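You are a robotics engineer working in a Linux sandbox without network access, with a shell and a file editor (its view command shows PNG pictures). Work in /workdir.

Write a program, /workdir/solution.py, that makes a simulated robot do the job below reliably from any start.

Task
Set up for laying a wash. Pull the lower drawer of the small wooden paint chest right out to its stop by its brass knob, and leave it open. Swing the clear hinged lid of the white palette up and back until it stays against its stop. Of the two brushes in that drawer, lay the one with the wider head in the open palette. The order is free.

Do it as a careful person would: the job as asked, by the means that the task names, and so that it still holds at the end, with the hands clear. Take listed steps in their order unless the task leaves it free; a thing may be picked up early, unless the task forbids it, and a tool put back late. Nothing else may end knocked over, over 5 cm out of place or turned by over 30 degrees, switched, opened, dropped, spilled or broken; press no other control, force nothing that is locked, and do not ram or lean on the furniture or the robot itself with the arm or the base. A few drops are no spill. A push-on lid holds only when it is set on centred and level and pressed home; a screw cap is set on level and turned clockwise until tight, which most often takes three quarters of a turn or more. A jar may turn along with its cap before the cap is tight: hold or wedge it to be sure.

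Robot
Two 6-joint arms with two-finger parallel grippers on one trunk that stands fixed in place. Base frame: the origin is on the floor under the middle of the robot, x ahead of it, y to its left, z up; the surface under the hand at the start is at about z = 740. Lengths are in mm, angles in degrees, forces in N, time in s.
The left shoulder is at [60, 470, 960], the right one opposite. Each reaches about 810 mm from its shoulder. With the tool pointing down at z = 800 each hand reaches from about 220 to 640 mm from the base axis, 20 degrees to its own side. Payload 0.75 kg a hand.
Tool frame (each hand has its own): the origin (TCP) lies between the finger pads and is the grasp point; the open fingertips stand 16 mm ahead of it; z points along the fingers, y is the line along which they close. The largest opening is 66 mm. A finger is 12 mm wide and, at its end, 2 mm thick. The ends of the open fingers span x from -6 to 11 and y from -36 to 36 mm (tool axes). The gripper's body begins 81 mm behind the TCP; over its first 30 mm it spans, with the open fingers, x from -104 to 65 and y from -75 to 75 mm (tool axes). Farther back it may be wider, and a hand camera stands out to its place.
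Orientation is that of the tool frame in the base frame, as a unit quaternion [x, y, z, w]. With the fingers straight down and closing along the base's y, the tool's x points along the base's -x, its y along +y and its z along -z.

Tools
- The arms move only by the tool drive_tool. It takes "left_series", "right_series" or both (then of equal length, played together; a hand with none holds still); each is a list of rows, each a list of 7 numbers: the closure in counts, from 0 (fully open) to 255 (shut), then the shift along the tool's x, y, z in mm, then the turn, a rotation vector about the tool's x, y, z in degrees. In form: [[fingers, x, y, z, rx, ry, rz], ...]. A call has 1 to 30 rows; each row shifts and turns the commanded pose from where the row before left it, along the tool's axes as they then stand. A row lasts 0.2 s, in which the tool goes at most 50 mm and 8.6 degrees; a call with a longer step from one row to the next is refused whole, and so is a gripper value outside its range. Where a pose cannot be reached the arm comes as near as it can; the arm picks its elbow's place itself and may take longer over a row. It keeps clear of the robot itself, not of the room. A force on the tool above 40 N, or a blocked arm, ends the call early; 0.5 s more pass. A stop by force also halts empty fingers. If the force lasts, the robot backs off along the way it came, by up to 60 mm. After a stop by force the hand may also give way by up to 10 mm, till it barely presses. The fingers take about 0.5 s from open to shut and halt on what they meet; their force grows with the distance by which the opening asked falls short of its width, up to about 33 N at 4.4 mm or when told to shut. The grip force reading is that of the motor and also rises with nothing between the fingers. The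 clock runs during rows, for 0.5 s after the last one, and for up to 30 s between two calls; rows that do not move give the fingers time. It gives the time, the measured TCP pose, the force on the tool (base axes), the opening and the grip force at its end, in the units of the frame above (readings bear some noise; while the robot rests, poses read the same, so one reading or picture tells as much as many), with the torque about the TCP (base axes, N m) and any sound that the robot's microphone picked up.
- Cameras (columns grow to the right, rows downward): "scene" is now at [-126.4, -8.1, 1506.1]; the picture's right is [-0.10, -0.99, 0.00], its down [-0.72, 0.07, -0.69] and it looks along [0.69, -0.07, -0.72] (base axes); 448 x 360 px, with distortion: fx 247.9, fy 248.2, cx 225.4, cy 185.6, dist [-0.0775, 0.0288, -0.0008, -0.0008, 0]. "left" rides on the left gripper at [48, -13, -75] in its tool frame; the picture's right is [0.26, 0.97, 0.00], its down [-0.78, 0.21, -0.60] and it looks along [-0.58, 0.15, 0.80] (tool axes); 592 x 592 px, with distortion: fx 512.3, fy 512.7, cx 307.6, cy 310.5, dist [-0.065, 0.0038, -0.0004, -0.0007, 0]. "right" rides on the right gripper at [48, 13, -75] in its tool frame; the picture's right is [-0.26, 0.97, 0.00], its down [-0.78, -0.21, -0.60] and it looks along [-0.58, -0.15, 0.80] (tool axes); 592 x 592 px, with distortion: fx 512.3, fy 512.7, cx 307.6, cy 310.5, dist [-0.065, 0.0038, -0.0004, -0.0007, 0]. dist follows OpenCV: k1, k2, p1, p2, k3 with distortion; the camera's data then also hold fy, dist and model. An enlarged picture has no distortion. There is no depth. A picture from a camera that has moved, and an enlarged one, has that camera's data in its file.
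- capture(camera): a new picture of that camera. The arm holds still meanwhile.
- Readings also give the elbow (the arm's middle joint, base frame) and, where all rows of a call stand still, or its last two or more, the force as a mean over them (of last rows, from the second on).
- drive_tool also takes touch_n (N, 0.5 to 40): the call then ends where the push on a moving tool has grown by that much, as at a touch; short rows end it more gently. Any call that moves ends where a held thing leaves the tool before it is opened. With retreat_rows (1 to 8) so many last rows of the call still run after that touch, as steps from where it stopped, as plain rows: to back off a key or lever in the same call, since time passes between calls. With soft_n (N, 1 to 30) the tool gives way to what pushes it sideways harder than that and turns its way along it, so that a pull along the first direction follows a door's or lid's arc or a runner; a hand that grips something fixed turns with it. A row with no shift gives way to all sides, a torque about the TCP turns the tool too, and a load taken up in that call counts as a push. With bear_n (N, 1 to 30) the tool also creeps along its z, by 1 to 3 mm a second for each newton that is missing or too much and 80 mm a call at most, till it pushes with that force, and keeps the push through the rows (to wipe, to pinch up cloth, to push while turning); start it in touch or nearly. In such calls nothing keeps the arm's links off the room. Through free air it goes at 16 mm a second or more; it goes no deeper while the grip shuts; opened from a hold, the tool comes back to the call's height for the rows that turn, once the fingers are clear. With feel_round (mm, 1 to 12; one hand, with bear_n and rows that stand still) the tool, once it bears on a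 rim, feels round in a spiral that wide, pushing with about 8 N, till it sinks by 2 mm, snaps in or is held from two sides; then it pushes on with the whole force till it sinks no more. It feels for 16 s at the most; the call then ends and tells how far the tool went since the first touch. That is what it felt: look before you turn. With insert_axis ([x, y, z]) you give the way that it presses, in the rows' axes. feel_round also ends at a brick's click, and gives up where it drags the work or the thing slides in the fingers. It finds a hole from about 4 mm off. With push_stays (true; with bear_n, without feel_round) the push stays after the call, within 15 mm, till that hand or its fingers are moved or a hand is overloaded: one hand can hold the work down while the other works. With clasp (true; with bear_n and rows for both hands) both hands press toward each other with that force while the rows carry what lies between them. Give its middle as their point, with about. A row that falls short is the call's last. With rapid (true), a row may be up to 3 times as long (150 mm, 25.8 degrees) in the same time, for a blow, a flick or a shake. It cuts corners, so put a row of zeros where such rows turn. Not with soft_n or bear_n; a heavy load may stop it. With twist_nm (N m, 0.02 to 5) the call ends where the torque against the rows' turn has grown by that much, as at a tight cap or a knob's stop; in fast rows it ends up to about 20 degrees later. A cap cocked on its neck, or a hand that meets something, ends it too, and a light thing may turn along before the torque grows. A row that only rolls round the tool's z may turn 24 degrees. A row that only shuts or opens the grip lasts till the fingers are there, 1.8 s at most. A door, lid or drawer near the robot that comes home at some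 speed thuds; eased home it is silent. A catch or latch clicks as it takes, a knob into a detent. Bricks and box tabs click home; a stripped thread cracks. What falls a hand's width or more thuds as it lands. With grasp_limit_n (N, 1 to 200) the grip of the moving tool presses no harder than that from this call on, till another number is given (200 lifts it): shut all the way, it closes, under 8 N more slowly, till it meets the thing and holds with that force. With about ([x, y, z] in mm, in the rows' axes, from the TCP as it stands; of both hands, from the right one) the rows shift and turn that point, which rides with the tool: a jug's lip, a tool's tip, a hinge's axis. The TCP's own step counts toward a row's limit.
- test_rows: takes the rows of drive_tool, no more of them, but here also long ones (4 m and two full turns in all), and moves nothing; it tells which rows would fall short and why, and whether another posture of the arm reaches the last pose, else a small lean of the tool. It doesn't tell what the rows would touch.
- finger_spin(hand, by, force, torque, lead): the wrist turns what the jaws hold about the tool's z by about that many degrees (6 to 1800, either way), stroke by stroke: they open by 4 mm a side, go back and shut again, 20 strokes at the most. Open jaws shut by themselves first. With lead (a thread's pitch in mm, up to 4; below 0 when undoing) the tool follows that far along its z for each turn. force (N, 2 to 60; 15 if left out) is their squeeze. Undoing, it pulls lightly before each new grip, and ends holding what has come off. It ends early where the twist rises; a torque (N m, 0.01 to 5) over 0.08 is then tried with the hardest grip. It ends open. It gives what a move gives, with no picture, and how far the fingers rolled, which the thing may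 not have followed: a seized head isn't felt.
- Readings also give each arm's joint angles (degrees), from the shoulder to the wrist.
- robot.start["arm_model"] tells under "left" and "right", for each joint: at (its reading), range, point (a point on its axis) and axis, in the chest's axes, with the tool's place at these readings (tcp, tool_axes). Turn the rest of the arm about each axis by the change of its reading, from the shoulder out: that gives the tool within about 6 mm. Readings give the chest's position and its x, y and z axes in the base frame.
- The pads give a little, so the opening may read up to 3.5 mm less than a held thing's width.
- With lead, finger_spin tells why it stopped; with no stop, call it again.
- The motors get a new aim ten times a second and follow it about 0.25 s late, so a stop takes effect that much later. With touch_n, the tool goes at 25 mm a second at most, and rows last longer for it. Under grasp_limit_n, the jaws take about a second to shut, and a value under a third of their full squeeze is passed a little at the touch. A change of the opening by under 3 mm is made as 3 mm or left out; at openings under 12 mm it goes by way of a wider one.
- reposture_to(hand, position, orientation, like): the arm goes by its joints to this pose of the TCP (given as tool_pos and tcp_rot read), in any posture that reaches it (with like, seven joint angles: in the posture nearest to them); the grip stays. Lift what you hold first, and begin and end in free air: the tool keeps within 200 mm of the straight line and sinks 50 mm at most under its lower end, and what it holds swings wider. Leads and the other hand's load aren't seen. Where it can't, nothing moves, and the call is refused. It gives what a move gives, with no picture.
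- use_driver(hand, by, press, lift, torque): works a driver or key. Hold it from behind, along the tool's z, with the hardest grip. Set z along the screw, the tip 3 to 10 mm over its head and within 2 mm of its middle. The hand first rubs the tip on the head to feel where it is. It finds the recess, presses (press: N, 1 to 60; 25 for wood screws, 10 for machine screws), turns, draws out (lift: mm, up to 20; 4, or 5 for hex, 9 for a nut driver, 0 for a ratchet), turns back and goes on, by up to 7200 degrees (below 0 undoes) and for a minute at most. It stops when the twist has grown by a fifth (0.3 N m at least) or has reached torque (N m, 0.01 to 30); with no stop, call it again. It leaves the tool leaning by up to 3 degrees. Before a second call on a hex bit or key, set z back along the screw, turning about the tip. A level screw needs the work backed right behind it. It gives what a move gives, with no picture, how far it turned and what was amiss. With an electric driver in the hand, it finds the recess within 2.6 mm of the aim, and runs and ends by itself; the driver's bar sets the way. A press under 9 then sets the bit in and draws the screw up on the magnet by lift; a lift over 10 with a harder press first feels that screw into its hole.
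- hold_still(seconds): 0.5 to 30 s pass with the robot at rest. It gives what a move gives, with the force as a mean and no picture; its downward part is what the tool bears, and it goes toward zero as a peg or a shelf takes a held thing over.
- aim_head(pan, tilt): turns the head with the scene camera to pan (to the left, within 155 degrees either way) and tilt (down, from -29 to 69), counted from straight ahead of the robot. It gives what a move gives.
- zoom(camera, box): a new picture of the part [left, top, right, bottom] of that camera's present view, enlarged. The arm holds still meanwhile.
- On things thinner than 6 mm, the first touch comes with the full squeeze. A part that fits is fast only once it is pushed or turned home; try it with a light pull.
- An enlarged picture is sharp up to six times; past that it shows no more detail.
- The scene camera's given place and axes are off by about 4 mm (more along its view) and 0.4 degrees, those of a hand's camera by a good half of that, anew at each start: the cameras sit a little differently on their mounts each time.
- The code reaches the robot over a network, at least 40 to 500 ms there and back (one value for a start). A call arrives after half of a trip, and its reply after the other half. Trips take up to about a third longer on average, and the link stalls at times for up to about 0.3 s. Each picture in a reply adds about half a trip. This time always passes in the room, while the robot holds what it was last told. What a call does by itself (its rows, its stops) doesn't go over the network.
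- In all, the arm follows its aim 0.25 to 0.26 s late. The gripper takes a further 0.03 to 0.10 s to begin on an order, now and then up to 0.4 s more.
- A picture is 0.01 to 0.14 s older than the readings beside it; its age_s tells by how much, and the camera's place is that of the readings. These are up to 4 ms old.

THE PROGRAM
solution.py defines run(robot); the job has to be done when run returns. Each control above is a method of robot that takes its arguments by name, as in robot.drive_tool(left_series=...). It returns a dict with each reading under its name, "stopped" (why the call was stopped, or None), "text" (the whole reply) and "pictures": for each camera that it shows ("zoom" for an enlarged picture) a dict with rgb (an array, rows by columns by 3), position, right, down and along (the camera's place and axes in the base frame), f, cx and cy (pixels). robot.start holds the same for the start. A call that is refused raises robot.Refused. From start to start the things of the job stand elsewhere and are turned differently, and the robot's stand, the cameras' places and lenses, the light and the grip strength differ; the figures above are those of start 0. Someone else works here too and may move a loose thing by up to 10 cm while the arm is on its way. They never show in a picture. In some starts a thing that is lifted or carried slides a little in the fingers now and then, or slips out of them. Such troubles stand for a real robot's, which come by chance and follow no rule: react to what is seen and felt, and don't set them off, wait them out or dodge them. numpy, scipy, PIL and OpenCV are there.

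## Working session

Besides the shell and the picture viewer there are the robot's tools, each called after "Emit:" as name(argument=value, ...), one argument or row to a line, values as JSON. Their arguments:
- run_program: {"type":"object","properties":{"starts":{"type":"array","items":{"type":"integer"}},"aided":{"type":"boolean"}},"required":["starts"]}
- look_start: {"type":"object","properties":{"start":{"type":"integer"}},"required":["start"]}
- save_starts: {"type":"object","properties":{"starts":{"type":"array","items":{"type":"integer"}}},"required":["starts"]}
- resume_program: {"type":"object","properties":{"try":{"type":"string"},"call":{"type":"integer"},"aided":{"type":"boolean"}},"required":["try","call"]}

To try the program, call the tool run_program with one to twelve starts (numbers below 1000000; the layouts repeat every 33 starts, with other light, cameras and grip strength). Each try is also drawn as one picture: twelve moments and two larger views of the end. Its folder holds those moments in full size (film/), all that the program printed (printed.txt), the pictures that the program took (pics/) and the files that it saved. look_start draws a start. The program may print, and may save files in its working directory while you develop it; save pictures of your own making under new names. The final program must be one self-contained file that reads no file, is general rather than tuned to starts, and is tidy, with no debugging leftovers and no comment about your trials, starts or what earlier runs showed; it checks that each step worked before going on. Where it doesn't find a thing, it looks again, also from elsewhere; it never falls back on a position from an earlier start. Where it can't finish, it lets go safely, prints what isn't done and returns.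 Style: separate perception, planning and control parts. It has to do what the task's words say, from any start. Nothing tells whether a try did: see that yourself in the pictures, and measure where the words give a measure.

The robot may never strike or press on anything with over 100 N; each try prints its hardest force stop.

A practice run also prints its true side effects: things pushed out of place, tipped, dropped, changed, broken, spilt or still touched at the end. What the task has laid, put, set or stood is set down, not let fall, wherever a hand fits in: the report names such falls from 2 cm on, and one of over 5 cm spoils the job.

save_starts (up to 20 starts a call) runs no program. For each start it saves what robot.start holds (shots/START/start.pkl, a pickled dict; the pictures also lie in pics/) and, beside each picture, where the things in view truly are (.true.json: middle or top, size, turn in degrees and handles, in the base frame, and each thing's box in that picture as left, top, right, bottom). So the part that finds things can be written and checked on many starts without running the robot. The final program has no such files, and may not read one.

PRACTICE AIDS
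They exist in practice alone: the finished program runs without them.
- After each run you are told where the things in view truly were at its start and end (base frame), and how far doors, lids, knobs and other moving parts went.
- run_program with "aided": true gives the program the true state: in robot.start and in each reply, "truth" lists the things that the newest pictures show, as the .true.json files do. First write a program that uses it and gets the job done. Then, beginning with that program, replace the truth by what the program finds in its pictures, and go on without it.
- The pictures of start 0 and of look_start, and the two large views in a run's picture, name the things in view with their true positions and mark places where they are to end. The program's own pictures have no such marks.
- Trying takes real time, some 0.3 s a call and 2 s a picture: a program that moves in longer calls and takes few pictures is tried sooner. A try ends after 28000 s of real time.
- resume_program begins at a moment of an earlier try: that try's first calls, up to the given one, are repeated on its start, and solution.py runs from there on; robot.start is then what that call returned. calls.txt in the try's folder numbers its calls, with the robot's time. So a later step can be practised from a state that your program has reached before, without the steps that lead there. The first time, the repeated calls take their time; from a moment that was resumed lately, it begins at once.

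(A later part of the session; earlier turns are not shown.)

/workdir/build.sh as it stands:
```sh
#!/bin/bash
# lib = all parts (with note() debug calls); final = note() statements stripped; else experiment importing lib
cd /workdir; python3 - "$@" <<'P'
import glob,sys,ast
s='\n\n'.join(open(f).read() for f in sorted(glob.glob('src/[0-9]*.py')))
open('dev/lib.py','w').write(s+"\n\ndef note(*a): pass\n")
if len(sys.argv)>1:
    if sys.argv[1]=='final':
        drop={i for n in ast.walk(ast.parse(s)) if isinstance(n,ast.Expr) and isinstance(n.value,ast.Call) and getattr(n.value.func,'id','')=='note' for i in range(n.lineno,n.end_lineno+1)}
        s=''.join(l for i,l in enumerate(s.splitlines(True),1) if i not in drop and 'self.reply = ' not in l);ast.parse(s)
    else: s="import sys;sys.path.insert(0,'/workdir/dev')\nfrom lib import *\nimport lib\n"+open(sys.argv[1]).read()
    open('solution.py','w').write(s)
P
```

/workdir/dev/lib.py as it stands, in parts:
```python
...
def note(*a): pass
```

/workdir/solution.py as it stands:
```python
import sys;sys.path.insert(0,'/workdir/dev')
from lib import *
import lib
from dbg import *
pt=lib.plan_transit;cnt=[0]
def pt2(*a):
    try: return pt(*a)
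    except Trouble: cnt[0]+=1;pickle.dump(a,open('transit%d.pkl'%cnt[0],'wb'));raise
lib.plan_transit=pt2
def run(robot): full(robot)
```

```bash
cd /workdir; for s in 63 317; do echo == $s; grep -n "pry\|TROUBLE\|shove" runs/126_start$s/notes.txt | cut -c1-200; done
```

```text
== 63
17:shove <398 75 y14.5> [l23 r23] 
25:pry [l20 r23] 20.0 [59.6 100.0] 
34:pry [l12 r23] 28.0 [69.0 101.2] 
43:shove <406 83 y12.6> [l23 r23] 
64:shove <401 84 y25.5> [l23 r23] 
73:pry [l11 r24] 36.0 [85.4 100.4] 
78:TROUBLE stopped in row 8 (right hand): the force on the tool passed its limit  <work_on_lid unlatch pry squeeze follow _send> #280 
83:pry [l14 r24] 30.6 [88.2 99.8] 
88:TROUBLE stopped in row 11 (right hand): the force on the tool passed its limit <work_on_lid unlatch pry squeeze follow _send> #310 
93:pry [l15 r24] 26.0 [91.0 99.3] 
103:shove <410 83 y14.6> [l23 r23] 
== 317
17:shove <445 180 y33.7> [l21 r24] 
25:pry [l21 r24] 20.0 [83.0 58.7] 
34:pry [l14 r20] 28.0 [88.7 73.6] 
43:shove <445 176 y19.7> [l23 r24] 
69:TROUBLE stopped in row 8 (right hand): the held thing left the tool; the comma <pull draw_to_stop follow _send> #278 
```

```bash
cd /workdir; ./build.sh final; awk 'length>120' solution.py | wc -l; grep -c "note(" solution.py; grep -n "open(\|pickle\|truth\|^import\|^from" solution.py; python3 -c "import ast;ast.parse(open('solution.py').read())"; python3 -m pyflakes solution.py 2>&1 | head; wc -l solution.py; cp solution.py bak/solution_ctx15a.py; mkdir -p bak/ctx15a; cp src/*.py bak/ctx15a/; diff solution.py bak/solution_ctx14a.py
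```

```text
0
0
6:import contextlib
7:import itertools
8:from collections import namedtuple
10:import cv2
11:import numpy as np
12:from scipy import ndimage
13:from scipy.optimize import least_squares
14:from scipy.spatial.transform import Rotation
1056:def room_to_open(places, chest):
1112:    room = room_to_open(places, chest)
1997:        cramped = self.lid_angle and room_to_open(self.palette, self.chest) < -10
python3.13: No module named pyflakes
2044 solution.py
926,929d925
< PRY_FORCE = 20.0
< HARDEST_PRY = 38.0
< 
< 
933,937c929,930
<     The other hand backs the opposite corner. The paths run: above, off, on (through the roll), off, above.
<     For a harder pry the hand had better toe in more, or the pad slides off the wall."""
<     toes, dips = grid((21, 26), (36, 39, 42))
<     rolls = np.linspace(9, 26.5 + 0.22 * force, 4)
<     cost = (dips - 48) * 2 + abs(toes - (26 if force > PRY_FORCE else 21)) * 3
---
>     The other hand backs the opposite corner. The paths run: above, off, on (through the roll), off, above."""
>     toe, dips, rolls = 21.0, np.array([36.0, 39, 42]), np.linspace(9, 26.5 + 0.22 * force, 4)
942c935
<         rot = spin(X, -side * rolls) @ tool_rot(180 + side * toes[:, None], dips[:, None])
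---
>         rot = spin(X, -side * rolls) @ tool_rot(180 + side * toe, dips[:, None])
948c941
<         options.append([best_path(front, palette @ tools, FULL_OPENING, boxes, work, cost, force),
---
>         options.append([best_path(front, palette @ tools, FULL_OPENING, boxes, work, (dips - 48) * 2, force),
1488a1482,1483
> PRY_FORCE = 20.0
> HARDEST_PRY = 38.0
1766c1761
<             self.pry_force *= 0.85
---
>             self.pry_force -= 3
2028c2023
<     for _ in range(40):
---
>     for _ in range(30):
```

Emit:
run_program(
  starts=[329,330,331,332,333,334,335,336,337,338,339,340],
)

```text
start 329: the program ran to its end; ended at 1599 s after 567 calls; force stops 0; side effects: palette was pushed out of place; wash brush was dropped, not set down; picture: runs/127_start329/film.png
truly, at the start (base frame, mm): lower paint drawer middle [784.0, -191.0, 769.0], slid to 0.0 (shut 0.0, open 155.0); palette lid middle [444.0, 141.0, 784.0], turned to -0.0 degrees (shut 0.0, open 109.0); palette middle [444.0, 138.0, 756.0], turned 83.0 degrees
truly, at the end (base frame, mm): lower paint drawer middle [628.0, -208.0, 769.0], slid to 153.3 (shut 0.0, open 155.0); palette lid middle [527.0, 278.0, 872.0], turned to 82.5 degrees (shut 0.0, open 109.0); palette middle [563.0, 401.0, 756.0], turned 74.0 degrees
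truly, parts that move: lower paint drawer slides from 0 (shut) to 155 (open) mm: 0 at the start, 0 to 155 on the way, 153.3 at the end; palette lid turns from 0 (shut) to 109 (open) degrees: -0 at the start, -0 to 109 on the way, 82.5 at the end; upper paint drawer slides from 0 (shut) to 155 (open) mm: 0 at the start, 0 to 0 on the way, 0 at the end
Trouble: stopped in row 8 (right hand): the held thing left the tool; the commanded pose is now the measured one
Trouble: stopped in row 13 (right hand): the held thing left the tool; the commanded pose is now the measured one
Trouble: the brush is not between the fingers
Trouble: stopped in row 15 (left hand): the held thing left the tool; the commanded pose is now the measured one
Trouble: the wide brush is not to be seen
Trouble: the wide brush is not to be seen
Trouble: the wide brush is not to be seen
Trouble: the wide brush is not to be seen
Trouble: the wide brush is not to be seen
Not done: the wide brush is not in the palette; the palette is not back in its place

start 330: the program ran to its end; ended at 640 s after 237 calls; force stops 0; side effects: none; picture: runs/127_start330/film.png
truly, at the start (base frame, mm): lower paint drawer middle [834.0, -291.0, 769.0], slid to 0.0 (shut 0.0, open 155.0); palette lid middle [444.0, -77.0, 784.0], turned to -0.0 degrees (shut 0.0, open 109.0); palette middle [447.0, -77.0, 756.0], turned 175.0 degrees
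truly, at the end (base frame, mm): lower paint drawer middle [674.0, -305.0, 769.0], slid to 154.8 (shut 0.0, open 155.0); palette lid middle [572.0, -128.0, 853.0], turned to 109.0 degrees (shut 0.0, open 109.0); wide wash brush middle [412.0, -37.0, 750.0], turned -145.0 degrees; palette middle [408.0, -52.0, 756.0], turned 155.0 degrees
truly, parts that move: lower paint drawer slides from 0 (shut) to 155 (open) mm: 0 at the start, 0 to 155 on the way, 154.8 at the end; palette lid turns from 0 (shut) to 109 (open) degrees: -0 at the start, -0 to 109 on the way, 109 at the end; upper paint drawer slides from 0 (shut) to 155 (open) mm: 0 at the start, 0 to 0 on the way, 0 at the end
Done.

start 331: the program ran to its end; ended at 734 s after 266 calls; force stops 0; side effects: none; picture: runs/127_start331/film.png
truly, at the start (base frame, mm): lower paint drawer middle [735.0, -290.0, 769.0], slid to 0.0 (shut 0.0, open 155.0); palette lid middle [421.0, 101.0, 784.0], turned to -0.0 degrees (shut 0.0, open 109.0); palette middle [419.0, 103.0, 756.0], turned -55.0 degrees
truly, at the end (base frame, mm): lower paint drawer middle [579.0, -304.0, 769.0], slid to 153.8 (shut 0.0, open 155.0); palette lid middle [330.0, 258.0, 853.0], turned to 109.0 degrees (shut 0.0, open 109.0); wide wash brush middle [426.0, 72.0, 752.0], turned 43.0 degrees; palette middle [431.0, 109.0, 756.0], turned -56.0 degrees
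truly, parts that move: lower paint drawer slides from 0 (shut) to 155 (open) mm: 0 at the start, 0 to 155 on the way, 153.8 at the end; palette lid turns from 0 (shut) to 109 (open) degrees: -0 at the start, -0 to 109 on the way, 109 at the end; upper paint drawer slides from 0 (shut) to 155 (open) mm: 0 at the start, 0 to 0 on the way, 0 at the end; easel frame turns from 0 (shut) to 7 (open) degrees: 0 at the start, 0 to 0 on the way, 0 at the end
Done.

start 332: the program ran to its end; ended at 818 s after 301 calls; force stops 0; side effects: none; picture: runs/127_start332/film.png
truly, at the start (base frame, mm): lower paint drawer middle [785.0, -240.0, 769.0], slid to 0.0 (shut 0.0, open 155.0); palette lid middle [386.0, 111.0, 784.0], turned to -0.0 degrees (shut 0.0, open 109.0); palette middle [389.0, 111.0, 756.0], turned -172.0 degrees
truly, at the end (base frame, mm): lower paint drawer middle [628.0, -255.0, 769.0], slid to 153.1 (shut 0.0, open 155.0); palette lid middle [564.0, 147.0, 853.0], turned to 109.0 degrees (shut 0.0, open 109.0); wide wash brush middle [364.0, 87.0, 753.0], turned -62.0 degrees; palette middle [397.0, 78.0, 756.0], turned -158.0 degrees
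truly, parts that move: lower paint drawer slides from 0 (shut) to 155 (open) mm: 0 at the start, 0 to 155 on the way, 153.1 at the end; palette lid turns from 0 (shut) to 109 (open) degrees: -0 at the start, -0 to 109 on the way, 109 at the end; upper paint drawer slides from 0 (shut) to 155 (open) mm: 0 at the start, 0 to 0 on the way, 0 at the end
Trouble: a hand is held up on its way
Done.

start 333: the program ran to its end; ended at 1450 s after 584 calls; force stops 0; side effects: wash brush was dropped, not set down; wide wash brush was let fall 11 cm into its place; picture: runs/127_start333/film.png
truly, at the start (base frame, mm): lower paint drawer middle [734.0, -241.0, 769.0], slid to 0.0 (shut 0.0, open 155.0); palette lid middle [391.0, 177.0, 784.0], turned to -0.0 degrees (shut 0.0, open 109.0); palette middle [392.0, 180.0, 756.0], turned -113.0 degrees
truly, at the end (base frame, mm): lower paint drawer middle [577.0, -256.0, 769.0], slid to 154.9 (shut 0.0, open 155.0); palette lid middle [498.0, 333.0, 853.0], turned to 109.0 degrees (shut 0.0, open 109.0); wide wash brush middle [391.0, -122.0, 779.0], turned -177.0 degrees; palette middle [395.0, 185.0, 756.0], turned -125.0 degrees
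truly, parts that move: lower paint drawer slides from 0 (shut) to 155 (open) mm: 0 at the start, 0 to 155 on the way, 154.9 at the end; palette lid turns from 0 (shut) to 109 (open) degrees: -0 at the start, -0 to 109 on the way, 109 at the end; upper paint drawer slides from 0 (shut) to 155 (open) mm: 0 at the start, 0 to 0 on the way, 0 at the end; easel frame turns from 0 (shut) to 7 (open) degrees: 0 at the start, 0 to 0 on the way, 0 at the end
Trouble: the brush has slid in the fingers
Trouble: stopped in row 8 (right hand): the held thing left the tool; the commanded pose is now the measured one
Trouble: the wide brush is not to be seen
Trouble: the wide brush is not to be seen
Trouble: the wide brush is not to be seen
Trouble: the wide brush is not to be seen
Trouble: the wide brush is not to be seen
Trouble: the wide brush is not to be seen
Trouble: the wide brush is not to be seen
Not done: the wide brush is not in the palette

start 334: the program ran to its end; ended at 801 s after 285 calls; force stops 0; side effects: none; picture: runs/127_start334/film.png
truly, at the start (base frame, mm): lower paint drawer middle [784.0, -291.0, 769.0], slid to 0.0 (shut 0.0, open 155.0); palette lid middle [336.0, 19.0, 784.0], turned to -0.0 degrees (shut 0.0, open 109.0); palette middle [339.0, 19.0, 756.0], turned -178.0 degrees
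truly, at the end (base frame, mm): lower paint drawer middle [630.0, -305.0, 769.0], slid to 152.3 (shut 0.0, open 155.0); palette lid middle [533.0, 93.0, 853.0], turned to 109.0 degrees (shut 0.0, open 109.0); wide wash brush middle [358.0, 37.0, 751.0], turned -37.0 degrees; palette middle [368.0, 22.0, 756.0], turned -157.0 degrees
truly, parts that move: lower paint drawer slides from 0 (shut) to 155 (open) mm: 0 at the start, 0 to 155 on the way, 152.3 at the end; palette lid turns from 0 (shut) to 109 (open) degrees: -0 at the start, -0 to 109 on the way, 109 at the end; upper paint drawer slides from 0 (shut) to 155 (open) mm: 0 at the start, 0 to 0 on the way, 0 at the end
Trouble: stopped in row 12 (right hand): the held thing left the tool; the commanded pose is now the measured one
Done.

start 335: the program ran to its end; ended at 911 s after 298 calls; force stops 0; side effects: none; picture: runs/127_start335/film.png
truly, at the start (base frame, mm): lower paint drawer middle [685.0, -240.0, 769.0], slid to 0.0 (shut 0.0, open 155.0); palette lid middle [397.0, 212.0, 784.0], turned to -0.0 degrees (shut 0.0, open 109.0); palette middle [396.0, 215.0, 756.0], turned -65.0 degrees
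truly, at the end (base frame, mm): lower paint drawer middle [528.0, -254.0, 769.0], slid to 151.8 (shut 0.0, open 155.0); palette lid middle [357.0, 389.0, 853.0], turned to 109.0 degrees (shut 0.0, open 109.0); wide wash brush middle [391.0, 202.0, 750.0], turned 161.0 degrees; palette middle [397.0, 214.0, 756.0], turned -77.0 degrees
truly, parts that move: lower paint drawer slides from 0 (shut) to 155 (open) mm: 0 at the start, 0 to 155 on the way, 151.8 at the end; palette lid turns from 0 (shut) to 109 (open) degrees: -0 at the start, -0 to 109 on the way, 109 at the end; upper paint drawer slides from 0 (shut) to 155 (open) mm: 0 at the start, 0 to 0 on the way, 0 at the end; easel frame turns from 0 (shut) to 7 (open) degrees: 0 at the start, 0 to 0 on the way, 0 at the end
Done.

start 336: the program ran to its end; ended at 633 s after 237 calls; force stops 0; side effects: lower drawer was not taken as far as it goes; picture: runs/127_start336/film.png
truly, at the start (base frame, mm): lower paint drawer middle [796.0, 385.0, 769.0], slid to 0.0 (shut 0.0, open 155.0); palette lid middle [290.0, 368.0, 784.0], turned to -0.0 degrees (shut 0.0, open 109.0); palette middle [291.0, 366.0, 756.0], turned 107.0 degrees
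truly, at the end (base frame, mm): lower paint drawer middle [796.0, 385.0, 769.0], slid to 0.0 (shut 0.0, open 155.0); palette lid middle [291.0, 370.0, 784.0], turned to -0.0 degrees (shut 0.0, open 109.0); palette middle [292.0, 367.0, 756.0], turned 107.0 degrees; sponge middle [361.0, 813.0, 756.0]
truly, parts that move: lower paint drawer slides from 0 (shut) to 155 (open) mm: 0 at the start, 0 to 0 on the way, 0 at the end; palette lid turns from 0 (shut) to 109 (open) degrees: -0 at the start, -0 to -0 on the way, -0 at the end; upper paint drawer slides from 0 (shut) to 155 (open) mm: 0 at the start, 0 to 0 on the way, 0 at the end
Trouble: the right hand's pictures of the palette do not agree
Trouble: the right hand's pictures of the palette do not agree
Trouble: the right hand's pictures of the palette do not agree
Trouble: the right hand's pictures of the palette do not agree
Trouble: the right hand's pictures of the palette do not agree
Trouble: the right hand's pictures of the palette do not agree
Trouble: the right hand's pictures of the palette do not agree
Trouble: the right hand's pictures of the palette do not agree
Not done: the lid is not open; the drawer is not at its stop; the wide brush is not in the palette

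start 337: the program ran to its end; ended at 1120 s after 340 calls; force stops 0; side effects: none; picture: runs/127_start337/film.png
truly, at the start (base frame, mm): lower paint drawer middle [784.0, -191.0, 769.0], slid to 0.0 (shut 0.0, open 155.0); palette lid middle [405.0, 184.0, 784.0], turned to -0.0 degrees (shut 0.0, open 109.0); palette middle [405.0, 181.0, 756.0], turned 90.0 degrees
truly, at the end (base frame, mm): lower paint drawer middle [628.0, -205.0, 769.0], slid to 154.3 (shut 0.0, open 155.0); palette lid middle [472.0, -6.0, 853.0], turned to 109.0 degrees (shut 0.0, open 109.0); wide wash brush middle [423.0, 162.0, 750.0], turned 173.0 degrees; palette middle [407.0, 162.0, 756.0], turned 111.0 degrees
truly, parts that move: lower paint drawer slides from 0 (shut) to 155 (open) mm: 0 at the start, 0 to 155 on the way, 154.3 at the end; palette lid turns from 0 (shut) to 109 (open) degrees: -0 at the start, -0 to 109 on the way, 109 at the end; upper paint drawer slides from 0 (shut) to 155 (open) mm: 0 at the start, 0 to 0 on the way, 0 at the end
Trouble: the palette does not lie as it did
Done.

start 338: the program ran to its end; ended at 269 s after 84 calls; force stops 0; side effects: lower drawer was not taken as far as it goes; picture: runs/127_start338/film.png
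truly, at the start (base frame, mm): lower paint drawer middle [734.0, -191.0, 769.0], slid to 0.0 (shut 0.0, open 155.0); palette lid middle [462.0, -12.0, 784.0], turned to -0.0 degrees (shut 0.0, open 109.0); palette middle [465.0, -11.0, 756.0], turned -174.0 degrees
truly, at the end (base frame, mm): lower paint drawer middle [734.0, -191.0, 769.0], slid to 0.0 (shut 0.0, open 155.0); palette lid middle [462.0, -12.0, 784.0], turned to -0.0 degrees (shut 0.0, open 109.0); palette middle [465.0, -11.0, 756.0], turned -174.0 degrees
truly, parts that move: lower paint drawer slides from 0 (shut) to 155 (open) mm: 0 at the start, 0 to 0 on the way, 0 at the end; palette lid turns from 0 (shut) to 109 (open) degrees: -0 at the start, -0 to -0 on the way, -0 at the end; upper paint drawer slides from 0 (shut) to 155 (open) mm: 0 at the start, 0 to 0 on the way, 0 at the end; bucket handle turns from -36 (shut) to 100 (open) degrees: -36 at the start, -36 to -36 on the way, -36 at the end
Trouble: the palette has no room to stand open beside the open drawer within 5 cm of its place
Not done: the lid is not open; the drawer is not at its stop; the wide brush is not in the palette

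start 339: the program ran to its end; ended at 825 s after 289 calls; force stops 0; side effects: none; picture: runs/127_start339/film.png
truly, at the start (base frame, mm): lower paint drawer middle [735.0, -240.0, 769.0], slid to 0.0 (shut 0.0, open 155.0); palette lid middle [404.0, 32.0, 784.0], turned to -0.0 degrees (shut 0.0, open 109.0); palette middle [405.0, 29.0, 756.0], turned 107.0 degrees
truly, at the end (base frame, mm): lower paint drawer middle [581.0, -257.0, 769.0], slid to 153.5 (shut 0.0, open 155.0); palette lid middle [479.0, -90.0, 853.0], turned to 109.0 degrees (shut 0.0, open 109.0); wide wash brush middle [395.0, 72.0, 750.0], turned -178.0 degrees; palette middle [382.0, 62.0, 756.0], turned 123.0 degrees
truly, parts that move: lower paint drawer slides from 0 (shut) to 155 (open) mm: 0 at the start, 0 to 155 on the way, 153.5 at the end; palette lid turns from 0 (shut) to 109 (open) degrees: -0 at the start, -0 to 109 on the way, 109 at the end; upper paint drawer slides from 0 (shut) to 155 (open) mm: 0 at the start, 0 to 0 on the way, 0 at the end
Done.

start 340: the program ran to its end; ended at 771 s after 283 calls; force stops 0; side effects: none; picture: runs/127_start340/film.png
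truly, at the start (base frame, mm): lower paint drawer middle [835.0, -240.0, 769.0], slid to 0.0 (shut 0.0, open 155.0); palette lid middle [451.0, -10.0, 784.0], turned to -0.0 degrees (shut 0.0, open 109.0); palette middle [450.0, -7.0, 756.0], turned -70.0 degrees
truly, at the end (base frame, mm): lower paint drawer middle [676.0, -255.0, 769.0], slid to 155.0 (shut 0.0, open 155.0); palette lid middle [391.0, 174.0, 853.0], turned to 109.0 degrees (shut 0.0, open 109.0); wide wash brush middle [437.0, 6.0, 752.0], turned -130.0 degrees; palette middle [451.0, 4.0, 756.0], turned -70.0 degrees
truly, parts that move: lower paint drawer slides from 0 (shut) to 155 (open) mm: 0 at the start, 0 to 155 on the way, 155 at the end; palette lid turns from 0 (shut) to 109 (open) degrees: -0 at the start, -0 to 109 on the way, 109 at the end; upper paint drawer slides from 0 (shut) to 155 (open) mm: 0 at the start, 0 to 0 on the way, 0 at the end
Done.
```

```bash
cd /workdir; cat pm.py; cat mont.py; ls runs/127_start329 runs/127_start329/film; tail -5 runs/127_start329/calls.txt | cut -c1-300
```

```text
import sys,glob
run=sys.argv[1];a,b=map(float,sys.argv[2:4])
calls=[l.split() for l in open(f'runs/{run}/calls.txt')]
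pics=sorted((f.split('/')[-1] for f in glob.glob(f'runs/{run}/pics/*.png') if not f.split('/')[-1].startswith('000')),key=lambda s:int(s.split('_')[0]))
shots=[c for c in calls if c[3] in('zoom','capture')]
print(len(pics),len(shots))
print('  '.join(f'c{c[0]}@{float(c[1]):.0f}={p[:-4]}' for c,p in zip(shots,pics) if a<=float(c[1])<=b))
import sys,glob
from PIL import Image,ImageDraw
run=sys.argv[1];fs=[f for n in sys.argv[2:] for f in glob.glob('runs/%s/pics/%03d_*.png'%(run,int(n)))]
c=4 if len(fs)>6 else 3;w,h=448,360
W=Image.new('RGB',(c*w,h*((len(fs)+c-1)//c)))
for i,f in enumerate(fs):
    im=Image.open(f).convert('RGB');im.thumbnail((w,h));ImageDraw.Draw(im).text((4,4),f.split('/')[-1],fill='yellow');W.paste(im,((i%c)*w,(i//c)*h))
W.save('/tmp/m.png')
runs/127_start329:
calls.txt
film
film.png
pics
printed.txt
solution.py

runs/127_start329/film:
00_0s.png
01_43s.png
02_99s.png
03_165s.png
04_265s.png
05_397s.png
06_569s.png
07_706s.png
08_879s.png
09_1104s.png
10_1333s.png
11_1599s.png
563 1580.1 s drive_tool
564 1585.2 s drive_tool
565 1589.6 s drive_tool
566 1593.9 s drive_tool
567 1599.0 s drive_tool
```

View /workdir/runs/127_start329/film.png

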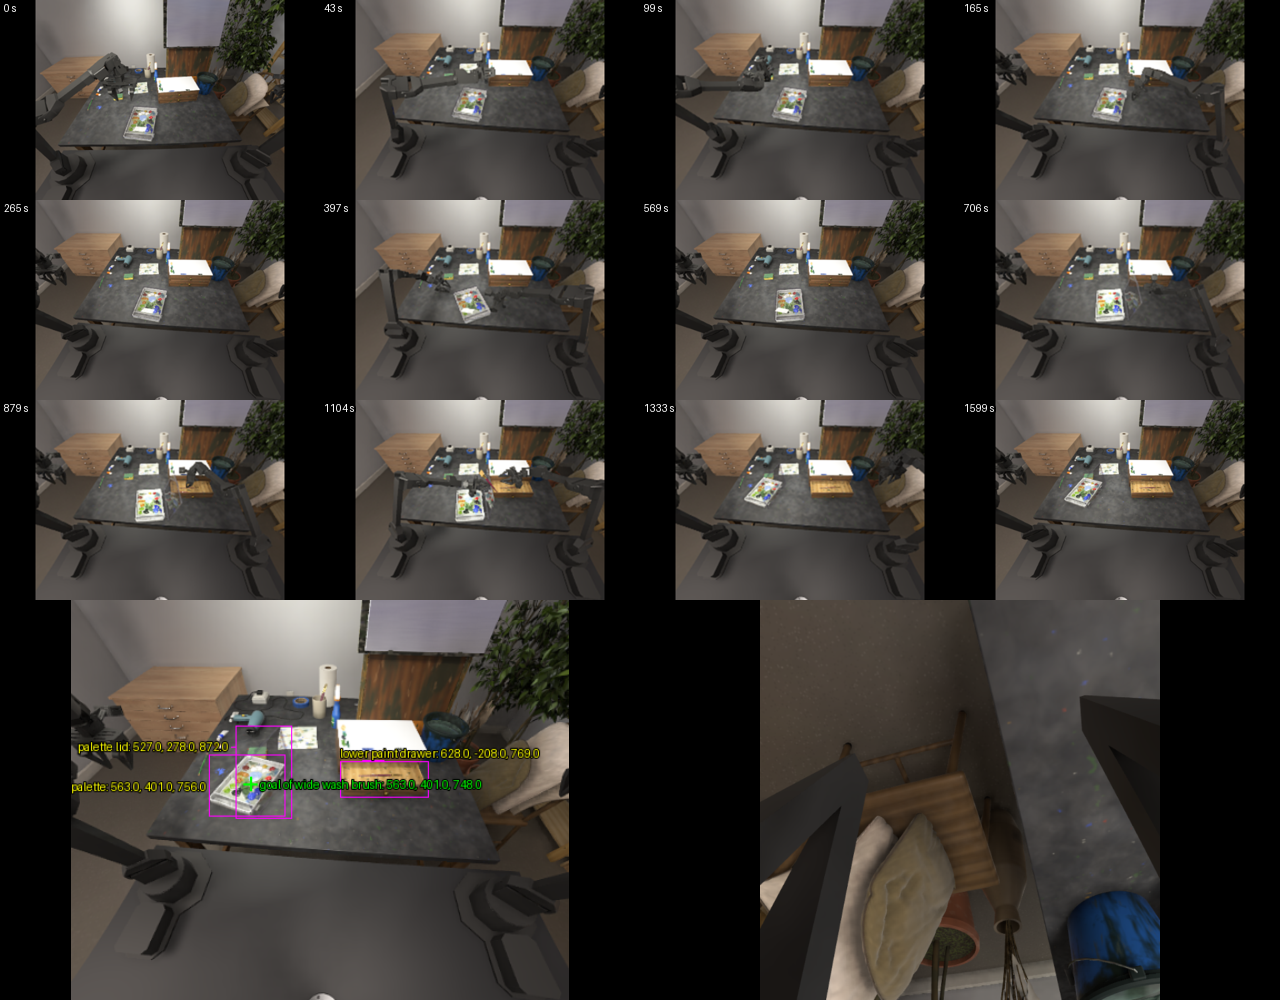

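View /workdir/runs/127_start333/film.png

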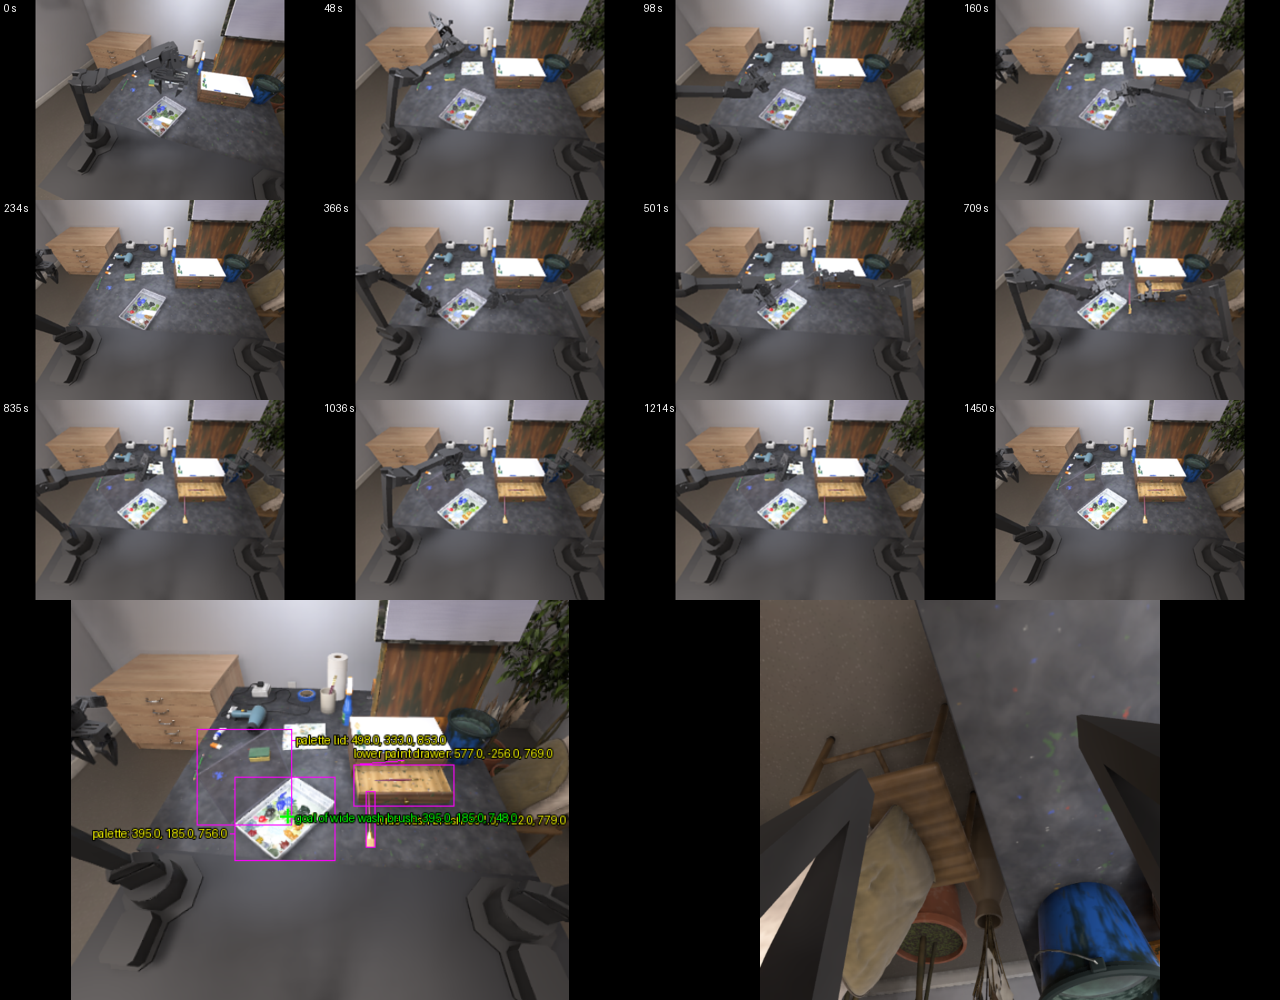

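```bash
cd /workdir; python3 pm.py 127_start329 860 1400; awk '$2>1000 && $2<1340' runs/127_start329/calls.txt | cut -c1-100 | awk '{printf "%s@%s:%s  ", $1,$2,$4}'; echo; sed -n 345,545p src/4_job.py
```

```text
228 228
c285@879=332_right  c299@920=346_zoom  c300@921=347_zoom  c301@921=348_zoom  c302@922=349_zoom  c303@922=350_zoom  c304@923=351_zoom  c313@950=361_right  c324@985=373_zoom  c325@986=374_zoom  c326@986=375_zoom  c327@987=376_zoom  c328@988=377_zoom  c329@988=378_zoom  c334@1003=383_right  c353@1082=403_zoom  c369@1135=420_zoom  c370@1136=421_scene  c371@1137=422_zoom  c372@1138=423_zoom  c373@1138=424_zoom  c374@1139=425_zoom  c375@1140=426_zoom  c376@1140=427_zoom  c377@1141=428_zoom  c381@1152=432_right  c384@1165=435_right  c387@1173=438_left  c391@1187=442_left  c392@1188=443_zoom  c393@1189=444_zoom  c394@1190=445_zoom  c395@1191=446_zoom  c396@1192=447_zoom  c397@1193=448_zoom  c398@1194=449_zoom  c399@1195=450_zoom  c400@1196=451_zoom  c401@1197=453_zoom  c402@1198=454_zoom  c403@1199=455_zoom  c412@1232=464_zoom  c413@1233=465_zoom  c414@1234=466_zoom  c415@1234=467_zoom  c416@1235=468_zoom  c417@1235=469_zoom  c418@1236=470_zoom  c421@1246=473_right  c424@1258=476_right  c426@1265=479_left  c430@1279=483_left  c431@1280=484_zoom  c432@1281=485_zoom  c433@1282=486_zoom  c434@1283=487_zoom  c435@1284=488_zoom  c436@1285=489_zoom  c437@1286=490_zoom  c438@1287=491_zoom  c439@1288=492_zoom  c440@1289=493_zoom  c441@1290=494_zoom  c442@1291=495_zoom  c451@1324=504_zoom  c452@1325=505_zoom  c453@1326=506_zoom  c454@1326=507_zoom  c455@1326=508_zoom  c456@1327=509_zoom  c457@1328=510_zoom  c460@1338=514_right  c463@1350=517_right  c465@1357=519_left  c469@1371=523_left  c470@1372=524_zoom  c471@1373=525_zoom  c472@1374=526_zoom  c473@1375=527_zoom  c474@1376=528_zoom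  c475@1377=529_zoom  c476@1378=530_zoom  c477@1379=531_zoom  c478@1380=532_zoom  c479@1381=533_zoom  c480@1382=534_zoom  c481@1383=535_zoom
332@1000.5:drive_tool  333@1003.0:drive_tool  334@1003.3:capture  335@1005.1:drive_tool  336@1009.4:drive_tool  337@1011.9:drive_tool  338@1014.4:drive_tool  339@1016.9:drive_tool  340@1020.8:drive_tool  341@1022.6:drive_tool  342@1027.6:drive_tool  343@1047.8:drive_tool  344@1052.7:drive_tool  345@1058.4:drive_tool  346@1062.5:drive_tool  347@1065.0:drive_tool  348@1067.4:drive_tool  349@1070.0:drive_tool  350@1071.7:drive_tool  351@1076.1:drive_tool  352@1081.5:drive_tool  353@1081.8:zoom  354@1088.4:drive_tool  355@1090.9:drive_tool  356@1093.3:drive_tool  357@1096.0:drive_tool  358@1097.7:drive_tool  359@1099.3:drive_tool  360@1104.2:drive_tool  361@1108.7:drive_tool  362@1113.7:drive_tool  363@1118.1:drive_tool  364@1120.2:drive_tool  365@1122.7:drive_tool  366@1125.2:drive_tool  367@1129.7:drive_tool  368@1135.0:drive_tool  369@1135.3:zoom  370@1135.9:capture  371@1137.1:zoom  372@1137.8:zoom  373@1138.4:zoom  374@1139.0:zoom  375@1139.5:zoom  376@1140.0:zoom  377@1141.0:zoom  378@1143.3:drive_tool  379@1147.1:drive_tool  380@1151.8:drive_tool  381@1152.1:capture  382@1158.1:drive_tool  383@1164.2:drive_tool  384@1164.6:capture  385@1167.2:drive_tool  386@1173.0:drive_tool  387@1173.4:capture  388@1178.1:drive_tool  389@1182.2:drive_tool  390@1187.0:drive_tool  391@1187.4:capture  392@1188.3:zoom  393@1189.3:zoom  394@1190.3:zoom  395@1191.2:zoom  396@1192.2:zoom  397@1193.1:zoom  398@1194.0:zoom  399@1195.1:zoom  400@1196.1:zoom  401@1197.1:zoom  402@1198.2:zoom  403@1199.2:zoom  404@1202.3:drive_tool  405@1204.8:drive_tool  406@1209.0:drive_tool  407@1213.3:drive_tool  408@1218.4:drive_tool  409@1222.7:drive_tool  410@1227.0:drive_tool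  411@1232.1:drive_tool  412@1232.5:zoom  413@1233.1:zoom  414@1233.7:zoom  415@1234.2:zoom  416@1234.8:zoom  417@1235.3:zoom  418@1236.2:zoom  419@1240.7:drive_tool  420@1245.4:drive_tool  421@1245.7:capture  422@1251.6:drive_tool  423@1257.8:drive_tool  424@1258.1:capture  425@1264.7:drive_tool  426@1265.2:capture  427@1269.8:drive_tool  428@1273.9:drive_tool  429@1278.8:drive_tool  430@1279.2:capture  431@1280.2:zoom  432@1281.2:zoom  433@1282.1:zoom  434@1283.0:zoom  435@1284.0:zoom  436@1285.0:zoom  437@1286.0:zoom  438@1286.9:zoom  439@1287.9:zoom  440@1288.9:zoom  441@1289.9:zoom  442@1290.9:zoom  443@1293.9:drive_tool  444@1296.5:drive_tool  445@1300.8:drive_tool  446@1305.1:drive_tool  447@1310.2:drive_tool  448@1314.6:drive_tool  449@1318.9:drive_tool  450@1324.0:drive_tool  451@1324.3:zoom  452@1324.9:zoom  453@1325.5:zoom  454@1326.0:zoom  455@1326.5:zoom  456@1327.1:zoom  457@1328.0:zoom  458@1332.6:drive_tool  459@1337.3:drive_tool  460@1337.7:capture  
            self.motion.follow(at(last, slice(2, 6)), 8)
            self.motion.arrive(at(lift, -1), 8, within=10)
            self.motion.follow(at(last, slice(6, -1)), 10)
        self.lid_angle = LID_STOP
        self.motion.arrive(at(last, -1), 8, within=10)

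    def tip_back(self):
        move = plan_tip_back(self.models, self.palette, self.furniture())
        note("tip", move)
        self.approach([move])
        self.motion.follow(at([move], slice(2, -1)), 10)
        self.lid_angle = LID_STOP
        self.motion.arrive(at([move], -1), 8, within=10)

    def open_up(self):
        """Makes room for the lid and the drawer if need be, and opens the one that had better come first."""
        spot = plan_open_place(self.models, self.palette, self.home, self.chest, self.furniture())
        if self.worth_shoving(spot):
            self.shove(spot)
        elif not self.pulled and plan_opening(self.models, self.palette, self.chest)[0]:
            self.pull()
        else:
            self.swing()

    def work_on_lid(self):
        """A palette that has got to where it can neither be opened nor held is first nudged back."""
        try:
            (self.open_up if self.unlatched else self.unlatch)()
        except Impasse:
            move = plan_nudge(self.models, self.palette, self.home, self.furniture())
            if move is None:
                raise
            self.nudge(move)

    def put_back(self):
        self.returns += 1
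        move = plan_return(self.models, self.palette, self.home, self.chest, self.furniture())
        self.begin(move, BRUSH_OPENING)
        self.motion.arrive(at([move], 0))
        self.confirm_palette()
        self.motion.arrive(at([move], 1), 7, within=2)
        if abs(self.motion.jaws(move.name, 0) - TRAY_WALL) > 2.5:
            raise Trouble("the fingers missed the palette's wall")
        note("tow", move, self.arms[move.name].width)
        self.motion.arrive(at([move], [2, 3, 4]), 5, within=3)
        self.motion.jaws(move.name, BRUSH_OPENING)
        self.motion.arrive(at([move], -1), 7, within=10)

    # ---- the drawer ----

    def take_knob(self):
        move = plan_pull(self.models, self.chest, self.travel, [*TRUNK, *palette_boxes(self.palette, self.lid_angle)])
        arm = self.arms[move.name]
        self.begin(move, KNOB_OPENING)
        self.motion.arrive(at([move], 0))
        expected = place(self.chest, [-self.travel, 0, KNOB_Z])
        knob = find_knob(self.eyes.from_hand(arm), expected)
        if knob is None:
            raise Trouble("the knob is not where it was")
        self.confirm_palette()
        move = displaced(arm.model, move, knob - expected)
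        self.motion.arrive(at([move], 1), 7)
        if abs(self.motion.jaws(arm.name, 0) - KNOB_SIZE) > 5:
            raise Trouble("the fingers missed the knob")
        note("knob", move, knob - expected)
        return move

    def draw_to_stop(self, move):
        """Pulls until the light chest begins to come along, or the hand gets no farther.
        If the chest comes along early, the next pull bears down on the knob to keep it in place."""
        def depth():
            return place(np.linalg.inv(self.chest), arm.tool[:3, 3])[0]

        arm, chests, travels = self.arms[move.name], [self.chest], [self.travel]
        shut = depth() + self.travel
        for stage in range(2, len(PULLS) + 1):
            try:
                self.motion.follow(at([move], stage), 8, {arm.name: -self.press_down * Z})
            finally:
                self.follow_chest()
                travels.append(shut - depth())
                self.travel = min(travels[-1], DRAWER_TRAVEL)
            note("pulling", stage, travels[-1], mismatch(self.chest, chests[0]), arm.width)
            if self.travel < NEARLY_OUT:
                chests.append(self.chest)
            elif mismatch(self.chest, chests[-1]) > 1.5 or (stage > 6 and travels[-1] - travels[-3] < 2):
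                return
            if mismatch(self.chest, chests[0]) > 15:
                self.press_down += 8
                raise Trouble("the chest came along with its drawer")
        raise Trouble("the drawer has not come to its stop")

    def pull(self):
        """A drawer that was already out, and tears its knob from the fingers, is at its stop too."""
        move = self.take_knob()
        with contextlib.suppress(Slip) if self.travel > NEARLY_OUT else contextlib.nullcontext():
            self.draw_to_stop(move)
        with contextlib.suppress(Slip):
            self.motion.rest(move.name)
        self.motion.jaws(move.name, KNOB_OPENING)
        self.travel, self.pulled, self.stop_seen = DRAWER_TRAVEL, True, None
        self.motion.arrive(at([move], [-2, -1]), 8, within=10)

    # ---- the brush ----

    def check_hold(self, arm):
        note("hold", arm.name, arm.width)
        if not holds_brush(arm.width):
            raise Trouble("the brush is not between the fingers")

    def pick(self):
        grip, move = plan_pick(self.models, self.brush, self.palette, self.things())
        arm = self.arms[move.name]
        self.begin(move, FULL_OPENING)
        self.motion.arrive(at([move], 0))
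        aside = sight_handle(self.eyes.from_hand(arm), self.brush, station_of(grip))
        note("pick", move, aside)
        if aside is None:
            raise Trouble("the brush is not where it was")
        moves = [displaced(arm.model, move, aside * self.brush[:3, 1])]
        self.motion.jaws(arm.name, BRUSH_OPENING)
        self.motion.arrive(at(moves, [1, 2]), 8)
        self.motion.follow(at(moves, 3), 5, {arm.name: -FLOOR_FORCE * Z})
        note("floor", self.motion.miss(arm.name, moves[0].joints[3]))
        self.motion.jaws(arm.name, 0)
        self.check_hold(arm)
        self.holder, self.grip = arm, grip
        self.motion.follow(at(moves, [2, 1, 0]), 8)
        self.check_hold(arm)

    def confirm_grip(self):
        """Makes sure that the brush sits in the fingers as it did; if not, learns how it sits now."""
        tool = self.holder.tool
        grip = sight_grip(self.eyes.close_up(tool, (-130, 0, -110), (130, 0, 130)), tool, self.grip)
        note("grip", grip is not None and place(self.grip @ np.linalg.inv(grip), points([0, 70], 0, 0)).ravel())
        if grip is not None and has_slid(self.grip, grip):
            self.grip = grip
            raise Trouble("the brush has slid in the fingers")

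    def hand_over(self):
        giver, taker = self.holder, self.other(self.holder)
        grip, (give, take) = plan_meeting(giver.model, self.grip, taker.model, self.palette, self.chest,
                                          self.eyes.wide.position, self.things())
        note("meet", give, take)
        self.begin(give)
        self.motion.arrive(at([give], 1))
        self.begin(take, KNOB_OPENING)
        self.check_hold(giver)
        self.confirm_grip()
        self.motion.arrive(at([take], 1), 7)
        if not holds_brush(self.motion.jaws(taker.name, 0)):
            self.leave()
            raise Trouble("the other hand missed the brush")
        self.holder, self.grip = taker, grip
        self.motion.jaws(giver.name, KNOB_OPENING)
        self.motion.arrive(at([give], 0), 8, within=10)
        self.go(giver, parked(giver.model))

    def set_down(self, move):
        self.check_hold(self.holder)
        self.motion.arrive(at([move], [1, 2]), 8)
        self.motion.arrive(at([move], 3), 5, within=5)
        note("down", self.motion.miss(move.name, move.joints[3]))
        self.motion.jaws(move.name, BRUSH_OPENING)
        self.holder = None
        self.motion.arrive(at([move], [2, 1, 0]), 8, within=10)

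    def put_aside(self):
        move = plan_put_aside(self.holder.model, self.grip, self.chest, self.things())
        self.begin(move)
        self.set_down(move)

    def move_brush(self):
        if not self.holder:
            self.pick()
        if plan_lay(self.holder.model, self.grip, self.palette, self.things()).score < EASY_SCORE:
            self.hand_over()
        move = plan_lay(self.holder.model, self.grip, self.palette, self.things())
        note("lay", move)
        self.begin(move)
        self.confirm_palette()
        self.set_down(move)

    # ---- the whole ----

    @property
    def laid(self):
        return self.brush is not None and lies_in_tray(self.brush, self.palette)

    @property
    def in_place(self):
        """Whether the palette lies near its own place, and its lid, if open, leans on nothing."""
        cramped = self.lid_angle and room_to_open(self.palette, self.chest) < -10
        return self.home is None or not (cramped or has_strayed(self.palette, self.home))

    def missing(self):
        parts = {"the lid is not open": self.lid_angle == LID_STOP,
                 "the drawer is not at its stop": self.pulled,
                 "the wide brush is not in the palette": self.laid,
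                 "the palette is not back in its place": self.in_place}
        return [text for text, done in parts.items() if not done]
```

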